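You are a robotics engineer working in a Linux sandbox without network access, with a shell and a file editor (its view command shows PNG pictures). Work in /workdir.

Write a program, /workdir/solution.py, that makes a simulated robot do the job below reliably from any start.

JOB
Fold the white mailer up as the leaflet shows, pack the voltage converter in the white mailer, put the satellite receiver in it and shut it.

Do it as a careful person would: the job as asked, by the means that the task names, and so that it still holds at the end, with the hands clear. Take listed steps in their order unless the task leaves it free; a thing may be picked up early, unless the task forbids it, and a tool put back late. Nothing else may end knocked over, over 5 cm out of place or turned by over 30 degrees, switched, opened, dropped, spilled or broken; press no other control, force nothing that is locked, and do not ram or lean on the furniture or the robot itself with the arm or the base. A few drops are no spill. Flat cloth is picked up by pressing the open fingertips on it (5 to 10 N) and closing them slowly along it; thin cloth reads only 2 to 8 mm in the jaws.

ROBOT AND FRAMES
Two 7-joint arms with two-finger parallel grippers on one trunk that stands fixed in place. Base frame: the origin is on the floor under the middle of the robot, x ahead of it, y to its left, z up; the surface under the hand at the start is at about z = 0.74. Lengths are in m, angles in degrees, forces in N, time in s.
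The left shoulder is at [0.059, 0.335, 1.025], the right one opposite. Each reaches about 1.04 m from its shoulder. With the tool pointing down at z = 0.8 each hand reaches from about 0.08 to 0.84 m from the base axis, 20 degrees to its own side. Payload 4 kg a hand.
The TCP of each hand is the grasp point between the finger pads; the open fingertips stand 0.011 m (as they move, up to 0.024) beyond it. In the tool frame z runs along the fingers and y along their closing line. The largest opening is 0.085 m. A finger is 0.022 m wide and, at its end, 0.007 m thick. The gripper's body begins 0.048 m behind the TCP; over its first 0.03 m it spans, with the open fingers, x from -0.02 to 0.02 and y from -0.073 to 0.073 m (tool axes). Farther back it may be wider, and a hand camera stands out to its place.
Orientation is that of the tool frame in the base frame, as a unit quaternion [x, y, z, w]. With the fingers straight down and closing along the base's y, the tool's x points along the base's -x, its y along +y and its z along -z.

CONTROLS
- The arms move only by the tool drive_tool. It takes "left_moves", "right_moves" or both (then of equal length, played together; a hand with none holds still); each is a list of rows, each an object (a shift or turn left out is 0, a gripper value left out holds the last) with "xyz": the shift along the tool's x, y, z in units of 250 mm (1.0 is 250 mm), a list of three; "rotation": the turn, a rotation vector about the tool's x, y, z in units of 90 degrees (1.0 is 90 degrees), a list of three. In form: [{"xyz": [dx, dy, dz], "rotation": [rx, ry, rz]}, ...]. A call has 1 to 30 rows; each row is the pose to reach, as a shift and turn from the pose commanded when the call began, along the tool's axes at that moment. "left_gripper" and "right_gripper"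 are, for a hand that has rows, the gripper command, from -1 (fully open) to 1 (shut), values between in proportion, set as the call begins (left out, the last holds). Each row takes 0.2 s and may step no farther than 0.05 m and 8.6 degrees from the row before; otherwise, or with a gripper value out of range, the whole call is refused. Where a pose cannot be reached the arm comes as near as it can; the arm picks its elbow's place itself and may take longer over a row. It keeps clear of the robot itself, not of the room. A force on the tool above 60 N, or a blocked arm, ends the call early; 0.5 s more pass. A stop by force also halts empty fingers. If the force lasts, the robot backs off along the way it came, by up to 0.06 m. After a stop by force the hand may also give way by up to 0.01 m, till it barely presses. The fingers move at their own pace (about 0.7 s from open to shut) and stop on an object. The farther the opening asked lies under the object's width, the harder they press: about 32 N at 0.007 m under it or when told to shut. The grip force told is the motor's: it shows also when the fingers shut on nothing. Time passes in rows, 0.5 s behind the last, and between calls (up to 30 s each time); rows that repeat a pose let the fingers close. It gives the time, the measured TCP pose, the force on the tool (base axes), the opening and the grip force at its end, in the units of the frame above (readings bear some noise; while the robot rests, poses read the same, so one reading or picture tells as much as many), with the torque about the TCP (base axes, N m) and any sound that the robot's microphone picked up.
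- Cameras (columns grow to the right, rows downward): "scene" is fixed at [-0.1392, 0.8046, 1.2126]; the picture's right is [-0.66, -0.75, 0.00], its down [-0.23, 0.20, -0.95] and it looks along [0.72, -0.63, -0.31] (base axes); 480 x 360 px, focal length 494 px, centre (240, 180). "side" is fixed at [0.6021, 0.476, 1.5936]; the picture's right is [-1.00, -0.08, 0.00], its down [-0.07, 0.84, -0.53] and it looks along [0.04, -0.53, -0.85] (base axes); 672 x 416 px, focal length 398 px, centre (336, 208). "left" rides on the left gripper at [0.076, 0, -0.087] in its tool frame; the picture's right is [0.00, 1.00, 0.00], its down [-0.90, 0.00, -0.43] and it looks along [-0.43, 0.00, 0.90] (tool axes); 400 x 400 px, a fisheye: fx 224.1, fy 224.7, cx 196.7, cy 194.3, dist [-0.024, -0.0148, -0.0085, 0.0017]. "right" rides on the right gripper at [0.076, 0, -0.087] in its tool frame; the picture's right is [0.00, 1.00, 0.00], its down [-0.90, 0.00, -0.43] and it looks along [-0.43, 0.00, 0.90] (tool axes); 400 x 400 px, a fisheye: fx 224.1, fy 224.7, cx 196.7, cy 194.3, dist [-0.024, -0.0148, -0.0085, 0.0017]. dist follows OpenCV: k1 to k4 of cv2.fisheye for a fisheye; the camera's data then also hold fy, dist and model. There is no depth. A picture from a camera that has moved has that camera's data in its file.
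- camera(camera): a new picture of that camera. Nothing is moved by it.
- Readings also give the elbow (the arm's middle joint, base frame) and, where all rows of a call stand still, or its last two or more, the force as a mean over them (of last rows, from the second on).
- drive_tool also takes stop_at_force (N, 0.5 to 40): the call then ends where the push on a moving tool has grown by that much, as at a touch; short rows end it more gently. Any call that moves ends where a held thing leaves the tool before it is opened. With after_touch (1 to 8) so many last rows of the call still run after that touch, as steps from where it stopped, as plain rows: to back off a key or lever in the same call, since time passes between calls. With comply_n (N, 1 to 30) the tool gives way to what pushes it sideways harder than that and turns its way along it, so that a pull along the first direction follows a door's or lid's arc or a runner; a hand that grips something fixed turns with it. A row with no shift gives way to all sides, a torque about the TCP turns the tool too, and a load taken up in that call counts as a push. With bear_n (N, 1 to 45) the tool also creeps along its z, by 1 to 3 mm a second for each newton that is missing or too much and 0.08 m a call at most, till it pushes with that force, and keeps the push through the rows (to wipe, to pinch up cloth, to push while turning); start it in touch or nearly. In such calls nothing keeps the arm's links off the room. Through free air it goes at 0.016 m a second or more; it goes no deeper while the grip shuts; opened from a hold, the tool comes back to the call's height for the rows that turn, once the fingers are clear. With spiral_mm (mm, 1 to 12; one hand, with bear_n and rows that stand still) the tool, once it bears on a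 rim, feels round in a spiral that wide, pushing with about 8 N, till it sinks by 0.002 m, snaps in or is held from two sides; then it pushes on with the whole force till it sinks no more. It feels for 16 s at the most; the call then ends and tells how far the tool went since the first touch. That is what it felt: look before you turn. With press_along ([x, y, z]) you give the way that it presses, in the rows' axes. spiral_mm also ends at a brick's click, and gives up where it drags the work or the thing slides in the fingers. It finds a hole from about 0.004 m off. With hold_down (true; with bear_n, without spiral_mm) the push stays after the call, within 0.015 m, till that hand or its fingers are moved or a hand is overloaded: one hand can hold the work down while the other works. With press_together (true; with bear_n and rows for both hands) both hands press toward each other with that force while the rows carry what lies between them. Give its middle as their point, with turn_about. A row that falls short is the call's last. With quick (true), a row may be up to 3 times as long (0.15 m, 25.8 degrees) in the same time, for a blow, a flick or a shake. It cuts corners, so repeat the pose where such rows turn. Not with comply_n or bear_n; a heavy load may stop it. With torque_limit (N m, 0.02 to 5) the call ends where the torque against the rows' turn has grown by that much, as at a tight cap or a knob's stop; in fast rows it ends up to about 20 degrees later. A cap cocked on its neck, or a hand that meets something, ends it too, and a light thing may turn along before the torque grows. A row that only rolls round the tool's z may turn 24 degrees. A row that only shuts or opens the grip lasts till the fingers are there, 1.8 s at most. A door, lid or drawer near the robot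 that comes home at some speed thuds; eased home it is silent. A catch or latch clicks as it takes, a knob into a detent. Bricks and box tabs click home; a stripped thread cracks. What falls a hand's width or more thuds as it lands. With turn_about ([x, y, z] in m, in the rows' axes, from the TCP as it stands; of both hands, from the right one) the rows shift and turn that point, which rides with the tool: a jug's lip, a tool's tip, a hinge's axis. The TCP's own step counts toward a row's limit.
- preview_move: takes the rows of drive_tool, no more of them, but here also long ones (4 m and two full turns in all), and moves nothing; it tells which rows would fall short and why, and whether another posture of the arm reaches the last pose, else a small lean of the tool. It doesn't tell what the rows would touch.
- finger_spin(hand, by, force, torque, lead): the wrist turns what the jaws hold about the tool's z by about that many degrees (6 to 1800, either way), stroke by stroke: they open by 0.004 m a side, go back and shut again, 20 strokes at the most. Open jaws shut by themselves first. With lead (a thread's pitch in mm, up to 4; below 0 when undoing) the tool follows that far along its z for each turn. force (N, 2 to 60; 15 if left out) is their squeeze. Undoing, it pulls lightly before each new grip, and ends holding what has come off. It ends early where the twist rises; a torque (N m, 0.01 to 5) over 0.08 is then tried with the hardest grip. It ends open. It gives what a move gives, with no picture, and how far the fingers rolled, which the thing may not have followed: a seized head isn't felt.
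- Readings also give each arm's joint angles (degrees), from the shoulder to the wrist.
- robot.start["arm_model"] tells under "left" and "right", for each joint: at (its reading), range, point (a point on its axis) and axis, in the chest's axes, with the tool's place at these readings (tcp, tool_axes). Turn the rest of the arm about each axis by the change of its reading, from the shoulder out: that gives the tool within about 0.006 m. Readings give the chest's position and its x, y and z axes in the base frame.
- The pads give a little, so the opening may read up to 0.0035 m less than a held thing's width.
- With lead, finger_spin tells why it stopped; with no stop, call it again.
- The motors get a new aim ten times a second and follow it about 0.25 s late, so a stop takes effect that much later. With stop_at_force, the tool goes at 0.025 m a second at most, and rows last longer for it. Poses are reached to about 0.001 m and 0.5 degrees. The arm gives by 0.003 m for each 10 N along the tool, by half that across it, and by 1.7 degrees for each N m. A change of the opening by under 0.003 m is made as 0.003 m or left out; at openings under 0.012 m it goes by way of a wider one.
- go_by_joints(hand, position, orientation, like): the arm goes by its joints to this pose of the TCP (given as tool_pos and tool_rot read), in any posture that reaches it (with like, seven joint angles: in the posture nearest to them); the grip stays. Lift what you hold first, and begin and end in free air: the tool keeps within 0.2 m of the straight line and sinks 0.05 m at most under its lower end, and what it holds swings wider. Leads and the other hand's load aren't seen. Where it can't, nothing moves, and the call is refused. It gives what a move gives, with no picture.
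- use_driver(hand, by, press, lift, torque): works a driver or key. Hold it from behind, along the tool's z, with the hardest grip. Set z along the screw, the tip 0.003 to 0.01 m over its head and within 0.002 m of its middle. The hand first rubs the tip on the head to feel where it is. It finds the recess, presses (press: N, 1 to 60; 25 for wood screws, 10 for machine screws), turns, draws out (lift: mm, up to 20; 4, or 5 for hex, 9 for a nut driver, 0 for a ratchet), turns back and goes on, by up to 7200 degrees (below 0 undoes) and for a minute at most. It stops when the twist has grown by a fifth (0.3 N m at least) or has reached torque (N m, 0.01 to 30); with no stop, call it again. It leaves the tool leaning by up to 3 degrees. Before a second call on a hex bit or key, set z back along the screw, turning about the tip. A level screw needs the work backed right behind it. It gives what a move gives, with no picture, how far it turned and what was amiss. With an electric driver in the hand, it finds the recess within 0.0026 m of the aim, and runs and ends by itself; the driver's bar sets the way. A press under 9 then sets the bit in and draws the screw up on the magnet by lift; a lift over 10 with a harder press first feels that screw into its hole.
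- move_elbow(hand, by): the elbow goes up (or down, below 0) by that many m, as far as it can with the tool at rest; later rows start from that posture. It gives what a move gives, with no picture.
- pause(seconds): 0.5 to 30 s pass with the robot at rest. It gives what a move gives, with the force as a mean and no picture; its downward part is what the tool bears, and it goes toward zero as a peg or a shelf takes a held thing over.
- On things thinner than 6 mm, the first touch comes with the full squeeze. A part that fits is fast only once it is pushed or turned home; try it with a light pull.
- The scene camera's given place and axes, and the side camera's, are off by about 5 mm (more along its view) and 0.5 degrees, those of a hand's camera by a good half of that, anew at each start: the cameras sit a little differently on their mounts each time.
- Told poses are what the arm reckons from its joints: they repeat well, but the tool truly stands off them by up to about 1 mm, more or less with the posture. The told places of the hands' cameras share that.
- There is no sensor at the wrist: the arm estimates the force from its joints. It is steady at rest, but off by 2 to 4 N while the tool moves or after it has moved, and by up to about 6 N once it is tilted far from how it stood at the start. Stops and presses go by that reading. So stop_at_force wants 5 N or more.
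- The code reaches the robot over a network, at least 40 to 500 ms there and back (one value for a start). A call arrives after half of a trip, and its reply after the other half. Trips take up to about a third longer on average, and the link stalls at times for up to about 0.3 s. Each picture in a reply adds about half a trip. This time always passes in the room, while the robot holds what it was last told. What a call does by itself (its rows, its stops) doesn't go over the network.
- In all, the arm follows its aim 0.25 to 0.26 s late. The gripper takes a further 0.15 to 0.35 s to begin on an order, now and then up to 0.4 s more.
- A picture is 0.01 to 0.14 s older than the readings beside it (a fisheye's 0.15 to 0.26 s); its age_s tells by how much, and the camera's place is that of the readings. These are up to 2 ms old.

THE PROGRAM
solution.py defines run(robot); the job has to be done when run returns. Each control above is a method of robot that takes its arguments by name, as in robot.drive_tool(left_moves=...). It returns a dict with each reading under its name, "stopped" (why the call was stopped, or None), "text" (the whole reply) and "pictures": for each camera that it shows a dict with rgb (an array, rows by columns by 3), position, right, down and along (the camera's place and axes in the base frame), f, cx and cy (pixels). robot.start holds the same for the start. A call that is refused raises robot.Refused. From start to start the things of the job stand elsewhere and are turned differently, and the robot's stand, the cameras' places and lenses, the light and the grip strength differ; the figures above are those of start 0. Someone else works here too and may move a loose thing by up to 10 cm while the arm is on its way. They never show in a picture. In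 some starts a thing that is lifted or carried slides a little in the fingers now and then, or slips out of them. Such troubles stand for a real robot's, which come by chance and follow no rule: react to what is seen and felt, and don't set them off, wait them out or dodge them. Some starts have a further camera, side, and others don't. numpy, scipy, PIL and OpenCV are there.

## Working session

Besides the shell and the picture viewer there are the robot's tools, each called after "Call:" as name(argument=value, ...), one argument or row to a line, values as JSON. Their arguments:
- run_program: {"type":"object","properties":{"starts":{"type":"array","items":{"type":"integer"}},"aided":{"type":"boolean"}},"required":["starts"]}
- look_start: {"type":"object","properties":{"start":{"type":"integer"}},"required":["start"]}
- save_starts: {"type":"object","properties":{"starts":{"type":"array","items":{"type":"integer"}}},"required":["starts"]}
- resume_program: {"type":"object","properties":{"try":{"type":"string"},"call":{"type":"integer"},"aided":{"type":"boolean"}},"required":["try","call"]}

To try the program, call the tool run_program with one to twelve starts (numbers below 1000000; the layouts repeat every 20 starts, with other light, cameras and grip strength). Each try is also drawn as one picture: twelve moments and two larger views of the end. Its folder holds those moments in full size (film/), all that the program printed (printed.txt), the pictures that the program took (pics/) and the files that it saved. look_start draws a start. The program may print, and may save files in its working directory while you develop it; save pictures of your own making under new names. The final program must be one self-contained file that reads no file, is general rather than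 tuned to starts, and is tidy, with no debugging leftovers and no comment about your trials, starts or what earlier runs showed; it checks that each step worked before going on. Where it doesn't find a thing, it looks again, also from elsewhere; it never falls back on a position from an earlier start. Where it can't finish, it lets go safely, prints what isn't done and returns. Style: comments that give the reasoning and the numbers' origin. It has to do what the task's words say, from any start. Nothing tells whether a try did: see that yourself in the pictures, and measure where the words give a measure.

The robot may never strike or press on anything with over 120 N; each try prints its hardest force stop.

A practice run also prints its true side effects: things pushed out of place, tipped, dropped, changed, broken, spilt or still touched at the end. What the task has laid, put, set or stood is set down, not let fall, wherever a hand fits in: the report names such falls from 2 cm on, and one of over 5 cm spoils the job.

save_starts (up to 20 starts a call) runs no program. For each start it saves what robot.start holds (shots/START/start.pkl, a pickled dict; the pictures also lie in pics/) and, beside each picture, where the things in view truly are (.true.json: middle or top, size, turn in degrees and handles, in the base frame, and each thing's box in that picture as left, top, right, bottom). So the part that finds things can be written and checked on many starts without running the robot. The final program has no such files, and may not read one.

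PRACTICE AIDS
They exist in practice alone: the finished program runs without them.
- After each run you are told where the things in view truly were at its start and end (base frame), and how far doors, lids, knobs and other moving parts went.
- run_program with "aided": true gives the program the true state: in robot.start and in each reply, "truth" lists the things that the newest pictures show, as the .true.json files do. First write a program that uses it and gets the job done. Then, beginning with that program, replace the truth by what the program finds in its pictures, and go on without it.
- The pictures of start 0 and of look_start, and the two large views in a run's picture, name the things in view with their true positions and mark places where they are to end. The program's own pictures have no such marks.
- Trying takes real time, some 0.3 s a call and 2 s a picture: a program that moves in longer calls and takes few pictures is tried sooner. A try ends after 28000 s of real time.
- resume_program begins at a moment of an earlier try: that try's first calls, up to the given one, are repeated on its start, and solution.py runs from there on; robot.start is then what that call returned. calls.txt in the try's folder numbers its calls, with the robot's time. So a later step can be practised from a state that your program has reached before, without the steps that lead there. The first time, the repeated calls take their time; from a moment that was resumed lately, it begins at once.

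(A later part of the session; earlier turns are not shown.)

```bash
cd /workdir; ls; wc -l src/*; cat src/a_geo.py src/b_vis.py
```

```text
exp.py
geo.py
ikm.py
last.sh
lib.py
log.txt
mk.sh
model.py
ov.py
pics
plan.py
poses.pkl
runs
s2.sh
short.sh
shots
sk.py
solution.py
src
start0
t1.py
t10.py
t11.py
t12.py
t13.py
t14.py
t15.py
t16.py
t17.py
t18.py
t19.py
t2.py
t3.py
t4.py
t5.py
t6.py
t7.py
t8.py
t9.py
tools_common.py
v
  102 src/a_geo.py
  137 src/b_vis.py
  184 src/c_arm.py
   76 src/d_look.py
  334 src/e_fold.py
  157 src/f_job.py
   90 src/z_dev.py
 1080 total
import cv2
import numpy as np
from scipy.optimize import least_squares
from scipy.spatial.transform import Rotation

TABLE = 0.74
X, Y, Z = np.eye(3)


def sind(a):
    return np.sin(np.radians(a))


def cosd(a):
    return np.cos(np.radians(a))


def unit(v):
    return v / np.linalg.norm(v, axis=-1, keepdims=True)


def rot(axis, degrees):
    return Rotation.from_rotvec(np.asarray(axis) * np.radians(degrees)).as_matrix()


def turn_between(a, b):
    """The turn from orientation a to b, as a rotation vector in a's axes."""
    return Rotation.from_matrix(a.T @ b).as_rotvec()


def wrap(degrees, period=360):
    return (degrees + period / 2) % period - period / 2


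class Place:
    """Where a thing lies on the table. Its own axes are u, v, z, in mm; at yaw -90
    u points to the robot's right and v away from it."""

    def __init__(self, x, y, yaw):
        self.x, self.y, self.yaw = x, y, yaw
        self.origin = np.array([x, y, TABLE])
        self.axes = rot(Z, yaw)

    def base(self, q):
        return self.origin + np.asarray(q, float) @ self.axes.T / 1000

    def local(self, p):
        return (p - self.origin) @ self.axes * 1000

    def shifted(self, u, v, turn=0):
        return Place(*self.base([u, v, 0])[:2], self.yaw + turn)

    def toward(self, other, part):
        x, y, _ = self.origin + (other.origin - self.origin) * part
        return Place(x, y, self.yaw + wrap(other.yaw - self.yaw) * part)

    def near(self, other, mm, degrees):
        return (np.linalg.norm(self.local(other.origin)) < mm
                and abs(wrap(self.yaw - other.yaw)) < degrees)


CARD = 3.0


def panel_table():
    """name: (parent, a point on the hinge, the hinge's axis, outline), on the flat blank."""
    def both_sides(half):
        return half + [(-u, v) for u, v in reversed(half)]

    panels = {
        'floor': (None, (0, 0), X, both_sides([(93.4, -54), (93.4, 54)])),
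        'front': ('floor', (0, -54), -X, both_sides([(5, -106), (12, -114.5), (90, -114.5), (90, -54)])),
        'back': ('floor', (0, 54), X, both_sides([(90, 54), (90, 115)])),
        'lid': ('back', (0, 115), X, both_sides([(82, 115), (82, 219.5)])),
        'flap': ('lid', (0, 219.5), X, both_sides([(77, 219.5), (77, 255), (71, 268), (58, 274)])),
    }
    tabs = [(u, v + middle) for middle in (-28, 28) for u, v in ((219, -11), (222.8, -9), (222.8, 9), (219, 11))]
    for side, s in (('right', 1), ('left', -1)):
        ear = [(90, 57), (139, 57), (139, 97), (115, 112), (90, 112)]
        for name, parent, outline in (
                ('outer', 'floor', [(93.4, -54), (154.3, -54), (154.3, 54), (93.4, 54)]),
                ('top', side + ' outer', [(154.3, -52), (161, -52), (161, 52), (154.3, 52)]),
                ('inner', side + ' top', [(161, -51), (219, -48)] + tabs + [(219, 48), (161, 51)]),
                ('front ear', 'front', [(u, -v) for u, v in ear]),
                ('back ear', 'back', ear),
                ('wing', 'lid', [(82, 117), (95, 120), (110, 130), (123, 144), (134, 160), (134, 194), (82, 212)])):
            panels[f'{side} {name}'] = (parent, (s * outline[0][0], 0), -s * Y, [(s * u, v) for u, v in outline])
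    return panels


PANELS = panel_table()


def folded(angles):
    """name: (corners, normal) of each panel's middle plane, with the hinges at these angles."""
    frames, shape = {None: (np.eye(3), np.zeros(3))}, {}
    for name, (parent, point, axis, outline) in PANELS.items():
        R0, t0 = frames[parent]
        R, hinge = rot(axis, angles.get(name, 0)), np.array([*point, CARD / 2])
        R, t = frames[name] = R0 @ R, R0 @ (hinge - R @ hinge) + t0
        shape[name] = np.c_[outline, np.full(len(outline), CARD / 2)] @ R.T + t, R[:, 2]
    return shape


def tint(rgb):
    """Blue against red: low on the wood, whether lit or shaded, and high on white or grey."""
    return np.log((rgb[..., 2] + 4) / (rgb[..., 0] + 4))


def grid(half, cell):
    """Points (u, v, 0) of a square top view; u grows with the column and v with the row."""
    u, v = np.meshgrid(*[np.arange(-half, half + cell / 2, cell)] * 2)
    return np.stack([u, v, 0 * u], -1)


class View:
    """One picture of a hand's fisheye camera."""

    def __init__(self, picture, mount, hand=None):
        self.picture, self.hand = picture, hand
        self.rgb = np.asarray(picture['rgb'], np.float32)
        self.eye, self.axes = self.camera(mount)

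    def camera(self, mount):
        """The camera's place, given its mount's error: a shift (mm) and a turn (degrees) in its own axes."""
        axes = Rotation.from_matrix(np.array([self.picture[k] for k in ('right', 'down', 'along')]).T)
        return (self.picture['position'] + axes.apply(mount[:3] / 1000),
                (axes * Rotation.from_rotvec(np.radians(mount[3:]))).as_matrix())

    def rays(self, points):
        return unit((points - self.eye) @ self.axes)

    def colours(self, points):
        """What the picture shows at a 2D array of points (base frame); black where it has nothing."""
        p, d = self.picture, self.rays(points)
        off = np.arccos(np.clip(d[..., 2], -1, 1))
        bent = off * (1 + sum(k * off ** (2 * i + 2) for i, k in enumerate(p['dist'])))
        scale = np.where(off < np.radians(56), bent / np.maximum(np.sin(off), 1e-9), 1e3)
        return cv2.remap(self.rgb, np.float32(p['cx'] + p['f'] * d[..., 0] * scale),
                         np.float32(p['cy'] + p['fy'] * d[..., 1] * scale), cv2.INTER_LINEAR)

    def onto(self, points, z=TABLE):
        """Where the lines of sight through these points meet the level z."""
        d = points - self.eye
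        return self.eye + d * (z - self.eye[2]) / np.minimum(d[..., 2:], -0.01)

    def gauge(self, place):
        """Takes the wood's tint and brightness from around a place."""
        rgb = self.colours(place.base(grid(330, 10))).reshape(-1, 3)
        rgb = rgb[rgb[:, 0] > 0.4 * np.percentile(rgb[:, 0], 90)]
        self.wood = np.percentile(tint(rgb), 25)
        self.bright = np.median(rgb[tint(rgb) < self.wood + 0.1, 0])

    def kinds(self, rgb):
        """1 for white, -1 for wood, 0 for what is too dark to tell."""
        return np.where(tint(rgb) > self.wood + 0.28, 1, -1) * (rgb[..., 0] > 0.4 * self.bright)


def shadows(view, place, shape):
    """Each panel's outline as the camera sees it against the table, in the place's axes."""
    return {name: place.local(view.onto(place.base(corners)))[:, :2] for name, (corners, _) in shape.items()}


def stencil(outlines, half, cell):
    mask = np.zeros((int(2 * half / cell) + 1,) * 2, np.uint8)
    for outline in outlines:
        cv2.fillPoly(mask, [np.int32(np.round((np.clip(outline, -5000, 5000) + half) / cell * 16))], 1, shift=4)
    return mask


def rough_place(view, guess, shape, reach, turns):
    """Slides the mailer's silhouette over the top view: white inside it, wood in a band around it."""
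    cell, half = 5, 300
    best = (-1, guess)
    for turn in turns:
        place = guess.shifted(0, 0, turn)
        inside = stencil(shadows(view, place, shape).values(), half, cell)
        band = cv2.dilate(inside, np.ones((9, 9), np.uint8)) - inside
        seen = view.kinds(view.colours(place.base(grid(half + reach, cell))))
        match = cv2.matchTemplate(np.float32(seen), np.float32(inside / inside.sum() - band / band.sum()), cv2.TM_CCORR)
        _, score, _, (column, row) = cv2.minMaxLoc(match)
        if score > best[0]:
            best = score, place.shifted(column * cell - reach, row * cell - reach)
    return best[1]


def find_edges(view, place, shape, reach):
    """Looks across the silhouette every 4 mm, up to reach mm either way, for the step from card to
    wood. Gives each step's ray and the edge it belongs to, and how many spots were looked at."""
    outlines = shadows(view, place, shape)
    half = 400
    mask = stencil(outlines.values(), half, 1)
    spots, normals, edges, names = [], [], [], []
    for name, outline in outlines.items():
        corners, face = shape[name]
        sense = np.sign(cv2.contourArea(np.float32(outline), True))
        for i in range(len(outline)):
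            a, b = outline[i - 1], outline[i]
            length = np.linalg.norm(b - a)
            for s in np.arange(3, min(length, 500) - 2, 4):
                spots.append(a + (b - a) * s / length)
                normals.append(sense * np.array([b[1] - a[1], a[0] - b[0]]) / length)
                edges.append((corners[i - 1], corners[i], face) if sense > 0 else (corners[i], corners[i - 1], face))
                names.append(name)
    spots, normals, edges, names = map(np.array, (spots, normals, edges, names))
    outer = np.abs(spots).max(1) < half - 12
    for gap in (2, 5, 8):
        column, row = np.clip(np.round(spots + gap * normals + half), 0, 2 * half).astype(int).T
        outer &= mask[row, column] == 0
    spots, normals, edges, names = spots[outer], normals[outer], edges[outer], names[outer]

    offsets = np.arange(-reach - 6, reach + 6.1, 0.5)
    across = spots[:, None] + offsets[:, None] * normals[:, None]
    rgb = view.colours(place.base(np.concatenate([across, 0 * across[..., :1]], -1)))
    means = cv2.blur(rgb, (7, 1))
    inside, outside = means[:, :-18], means[:, 18:]
    usable = (view.kinds(inside) != 0) & (view.kinds(outside) == -1)
    white = cv2.blur(np.clip((tint(rgb) - view.wood - 0.1) / 0.3, 0, 1), (9, 1))
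    steps = (white[:, 5:-13] - white[:, 13:-5]) * usable
    rows, best = np.arange(len(spots)), steps.argmax(1)
    inside, outside = inside[rows, best], outside[rows, best]
    found = (steps[rows, best] > 0.35) & (tint(inside) - tint(outside) > 0.2)
    # Blue beyond the wood's share of it is nil on the wood and mixes linearly across the blurred edge.
    share = outside[:, 2] / np.maximum(outside[:, 0], 1)
    window = rgb[rows[:, None], best[:, None] + np.arange(2, 17)]
    level = (window[..., 2] - share[:, None] * window[..., 0]) / np.maximum(inside[:, 2] - share * inside[:, 0], 1)[:, None]
    at = offsets[best + 2] + 0.5 * (np.clip(2 * level - 0.5, 0, 1).sum(1) - 0.5)
    points = spots + at[:, None] * normals
    rays = view.rays(place.base(np.c_[points, 0 * at]))
    return rays[found], edges[found], names[found], len(spots)


def misses(eye, axes, place, rays, edges):
    """By how many mm each ray passes outside its edge, the card's thickness allowed for."""
    eye, rays = place.local(eye), rays @ axes.T @ place.axes
    a, b, face = edges[:, 0] - eye, edges[:, 1] - eye, edges[:, 2]
    across = unit(np.cross(a, b))
    distance = np.linalg.norm(np.cross(a, unit(b - a)), axis=1) / np.maximum(np.linalg.norm(np.cross(rays, unit(b - a)), axis=1), 0.2)
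    return distance * (across * rays).sum(1) - CARD / 2 * np.abs((across * face).sum(1))
```

```bash
cd /workdir; cat src/c_arm.py src/d_look.py
```

```text
class Upset(Exception):
    """A step went otherwise than planned."""


def finger_reach(width):
    """How far the fingertips stand beyond the TCP, in mm: they swing on links of 37 by 44 mm."""
    return 11 + np.sqrt(37 ** 2 + 44 ** 2 - (37 - (85.3 - width) / 2) ** 2) - 44


def fingertip(width=0, finger=0):
    """In the tool's axes: the gripping edge of one fingertip (+1 or -1), or the middle between them."""
    return np.array([0, finger * width / 2, finger_reach(width)])


SHUT = fingertip()
DOWNWARD = np.array([-Y, -X, -Z]).T
SQUARE = Place(0.46, 0.085, -90)


class Hand:
    """One arm. Poses are written for the right hand in the mailer's axes, and mirrored for the left."""

    def __init__(self, rig, name, side):
        self.rig, self.name, self.side = rig, name, side
        self.queue, self.opening = [], None
        self.aim = self.pose

    def reading(self, key):
        return np.array(self.rig.reply[f'{self.name}_{key}'])

    @property
    def pose(self):
        return self.reading('tool_pos'), Rotation.from_quat(self.reading('tool_rot')).as_matrix()

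    @property
    def width(self):
        return 1000 * self.reading('grip_width')

    @property
    def load(self):
        return self.reading('ft_force')[2]

    def at(self, u, v, z, out=0, fwd=0, roll=0, yaw=0, tip=SHUT, place=None):
        """The pose with the point tip of the tool at (u, v, z). The wrist leans outward by out and
        toward the robot by fwd; the camera faces the robot at roll 0, and the other hand at 90."""
        place = place or self.rig.box
        mirror, own = np.array([self.side, 1, 1]), np.array([1, self.side, 1])
        R = rot(Z, yaw) @ rot(X, fwd) @ rot(Y, out) @ rot(Z, -roll) @ DOWNWARD
        R = place.axes @ (mirror[:, None] * R * own)
        return place.base(mirror * [u, v, z]) - R @ (own * tip) / 1000, R

    def where(self, tip=SHUT):
        p, R = self.pose
        return self.rig.box.local(p + R @ (tip * [1, self.side, 1]) / 1000) * [self.side, 1, 1]

    @property
    def last(self):
        return self.queue[-1] if self.queue else self.aim

    def grip(self, width):
        self.opening = width
        return self

    def plan(self, poses, step=40):
        """Queues straight moves through the poses, at most step mm and 8 degrees to a row."""
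        for p, R in poses:
            p0, R0 = self.last
            turn = turn_between(R0, R)
            n = max(1, int(np.ceil(max(np.linalg.norm(p - p0) * 1000 / step, np.degrees(np.linalg.norm(turn)) / 8) - 1e-6)))
            self.queue += [(p0 + (p - p0) * k / n, R0 @ Rotation.from_rotvec(turn * k / n).as_matrix())
                           for k in range(1, n + 1)]
        return self

    def wait(self, rows):
        return self.plan([self.last] * rows)

    def lift(self, mm, step=30):
        p, R = self.last
        return self.plan([(p + Z * mm / 1000, R)], step)

    def bearing(self, R):
        """The roll of an orientation, counted the way round that the last joint can take."""
        x = swing(R[:, 2], -Z).apply(R[:, 0])
        return wrap(np.degrees(np.arctan2(x[1] * self.side, -x[0])) - 120) + 120

    def fly(self, *poses):
        """Queues quick rows through free air."""
        for p, R in poses:
            p0, R0 = self.last
            lean = swing(R0[:, 2], R[:, 2])
            roll = np.degrees(turn_between(lean.as_matrix() @ R0, R)[2])
            wanted = (self.bearing(R) - self.bearing(R0)) * self.side
            roll = wanted + wrap(roll - wanted)
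            n = 1 + int(max(np.linalg.norm(p - p0) / 0.05, np.hypot(np.degrees(lean.magnitude()), roll) / 16))
            self.queue += [(p0 + (p - p0) * k / n, (lean ** (k / n)).as_matrix() @ R0 @ rot(Z, roll * k / n))
                           for k in range(1, n + 1)]
        self.rig.quick = True
        return self

    def go(self):
        self.rig.play()


def swing(a, b):
    """The shortest turn from direction a to b."""
    axis = np.cross(a, b)
    size = np.linalg.norm(axis)
    return Rotation.from_rotvec(axis / max(size, 1e-9) * np.arctan2(size, a @ b))


class Rig:
    """The robot, with what is known of the mailer."""

    def __init__(self, robot):
        self.robot, self.reply = robot, robot.start
        self.left, self.right = self.hands = Hand(self, 'left', -1), Hand(self, 'right', 1)
        self.quick, self.clicks = False, 0
        self.mounts = {hand: np.zeros(6) for hand in self.hands}
        self.box, self.angles = SQUARE, {}

    def other(self, hand):
        return self.left if hand is self.right else self.right

    def call(self, control, **arguments):
        self.reply = getattr(self.robot, control)(**arguments)
        self.clicks += sum(line.count('click') for line in self.reply['text'].splitlines() if line.startswith('heard'))

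    def play(self):
        """Plays both hands' queues together."""
        quick, self.quick = self.quick, False
        while any(hand.queue for hand in self.hands):
            n = min(30, max(len(hand.queue) for hand in self.hands))
            arguments, ends = {'quick': True} if quick else {}, {}
            for hand in self.hands:
                if not hand.queue:
                    continue
                poses, (p0, R0) = (hand.queue + [hand.last] * n)[:n], hand.aim
                arguments[hand.name + '_moves'] = [
                    {'xyz': (R0.T @ (p - p0) / 0.25).tolist(), 'rotation': (turn_between(R0, R) / (np.pi / 2)).tolist()}
                    for p, R in poses]
                if hand.opening is not None:
                    arguments[hand.name + '_gripper'], hand.opening = 1 - 2 * hand.opening / 85, None
                ends[hand] = poses
            self.call('drive_tool', **arguments)
            stopped = self.reply['stopped']
            for hand, poses in ends.items():
                hand.aim, done = poses[-1], n
                if stopped:
                    hand.aim = hand.pose
                    done = int(np.argmin([np.linalg.norm(p - hand.aim[0]) for p, _ in poses]))
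                rest, hand.queue = hand.queue[done:], []
                if stopped:
                    hand.plan(rest, 20)
                else:
                    hand.queue = rest
            # Fingers that slide off a wall count as having lost a load; that is no reason to stop.
            if stopped and 'left the tool' not in stopped:
                for hand in self.hands:
                    hand.queue, hand.aim = [], hand.pose
                raise Upset(stopped)
            if quick and not any(hand.queue for hand in self.hands):
                self.true_up(ends)

    def true_up(self, hands):
        """In free air the hand is where it was told to be; if it is not, the count of the aim has slipped."""
        for hand in hands:
            (p, R), aim = hand.pose, hand.aim
            if np.linalg.norm(p - aim[0]) > 0.002 or np.linalg.norm(turn_between(R, aim[1])) > 0.015:
                hand.aim = p, R
                hand.plan([aim])
        self.play()

    def tuck_elbow(self):
        """The right elbow is kept in, as the table stands against a wall on that side."""
        if self.right.reading('elbow')[1] < -0.33:
            self.call('move_elbow', hand='right', by=0.15)

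    def view(self, hand):
        picture = self.robot.camera(camera=hand.name)['pictures'][hand.name]
        view = View(picture, self.mounts[hand], hand)
        view.gauge(self.box)
        return view


def settled(angles):
    """The panels whose place is sure: those lying flat, and the walls once a side wall holds them."""
    latched = angles.get('right inner', 0) > 45
    sure = {None}
    for name, (parent, *_) in PANELS.items():
        walled = latched and name.split()[-1] in ('front', 'back', 'outer', 'top')
        if parent in sure and (walled or not angles.get(name)) and not (name == 'lid' and angles.get('back')):
            sure.add(name)
    return sure


def fit_place(views, place, angles, reaches=(14, 6, 3)):
    """Moves the model till its edges lie on those seen. Gives the place and the mm of edge that agree."""
    shape, sure = folded(angles), list(settled(angles) - {None})
    for reach in reaches:
        sightings = []
        for view in views:
            rays, edges, names, _ = find_edges(view, place, shape, reach)
            keep = np.isin(names, sure)
            sightings.append((view, rays[keep], edges[keep]))

        def errors(x):
            return np.concatenate([misses(view.eye, view.axes, place.shifted(*x), rays, edges)
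                                   for view, rays, edges in sightings] + [x / 30])

        result = least_squares(errors, np.zeros(3), loss='soft_l1', f_scale=0.5)
        place = place.shifted(*result.x)
    return place, 4 * int((np.abs(result.fun) < 1.5).sum())


def fit_mounts(views, place, mounts):
    """Finds how each camera truly sits on its hand, from views of the flat blank at several rolls."""
    shape, hands = folded({}), list(mounts)
    x = np.concatenate([mounts[hand] for hand in hands])
    for reach in (14, 6, 3):
        sightings = [(view, *find_edges(view, place, shape, reach)[:2]) for view in views]

        def errors(y):
            found = [misses(*view.camera(y[4 + 6 * hands.index(view.hand):][:6]), place.shifted(*y[:3]), rays, edges) - y[3]
                     for view, rays, edges in sightings]
            return np.concatenate(found + [y[4:] / np.tile([1, 1, 2, 0.1, 0.1, 0.1], 2) * 0.5])

        result = least_squares(errors, np.r_[np.zeros(4), x], loss='soft_l1', f_scale=0.5)
        place, x = place.shifted(*result.x[:3]), result.x[4:]
        mounts = dict(zip(hands, x.reshape(2, 6)))
        for view in views:
            view.eye, view.axes = view.camera(mounts[view.hand])
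    return place, mounts, np.median(np.abs(result.fun)), result.x[3]


class Ground:
    """Where the table top is free, in cells of 5 mm around the spot that suits both arms best."""
    HALF, CELL = 450, 5

    def __init__(self, views, blank):
        points = SQUARE.base(grid(self.HALF, self.CELL))
        free = self.mask(blank, [c[:, :2] for c, _ in folded({}).values()], 15)
        for view in views:
            above_fingers = view.rays(points)[..., 1] < 0.07
            free |= (view.kinds(view.colours(points)) == -1) & above_fingers
        self.blocked = cv2.morphologyEx(1 - free, cv2.MORPH_OPEN, np.ones((3, 3), np.uint8))

    def mask(self, place, outlines, margin=0):
        outlines = [SQUARE.local(place.base(np.c_[o, np.zeros(len(o))]))[:, :2] for o in outlines]
        return cv2.dilate(stencil(outlines, self.HALF, self.CELL), np.ones((2 * margin // self.CELL + 1,) * 2, np.uint8))

    def spot(self, *rectangles):
        """The free place nearest to the best one, for work that needs these (u, v from, v to) clear."""
        need = self.mask(SQUARE, [[(-u, a), (u, a), (u, b), (-u, b)] for u, a, b in rectangles])
        n = 24
        blocked = cv2.matchTemplate(np.float32(self.blocked), np.float32(need[n:-n, n:-n]), cv2.TM_CCORR)
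        shifts = grid(n * self.CELL, self.CELL)
        cost = blocked * 3 + np.hypot(2 * shifts[..., 0], shifts[..., 1])
        return SQUARE.shifted(*shifts[np.unravel_index(cost.argmin(), cost.shape)][:2])
```

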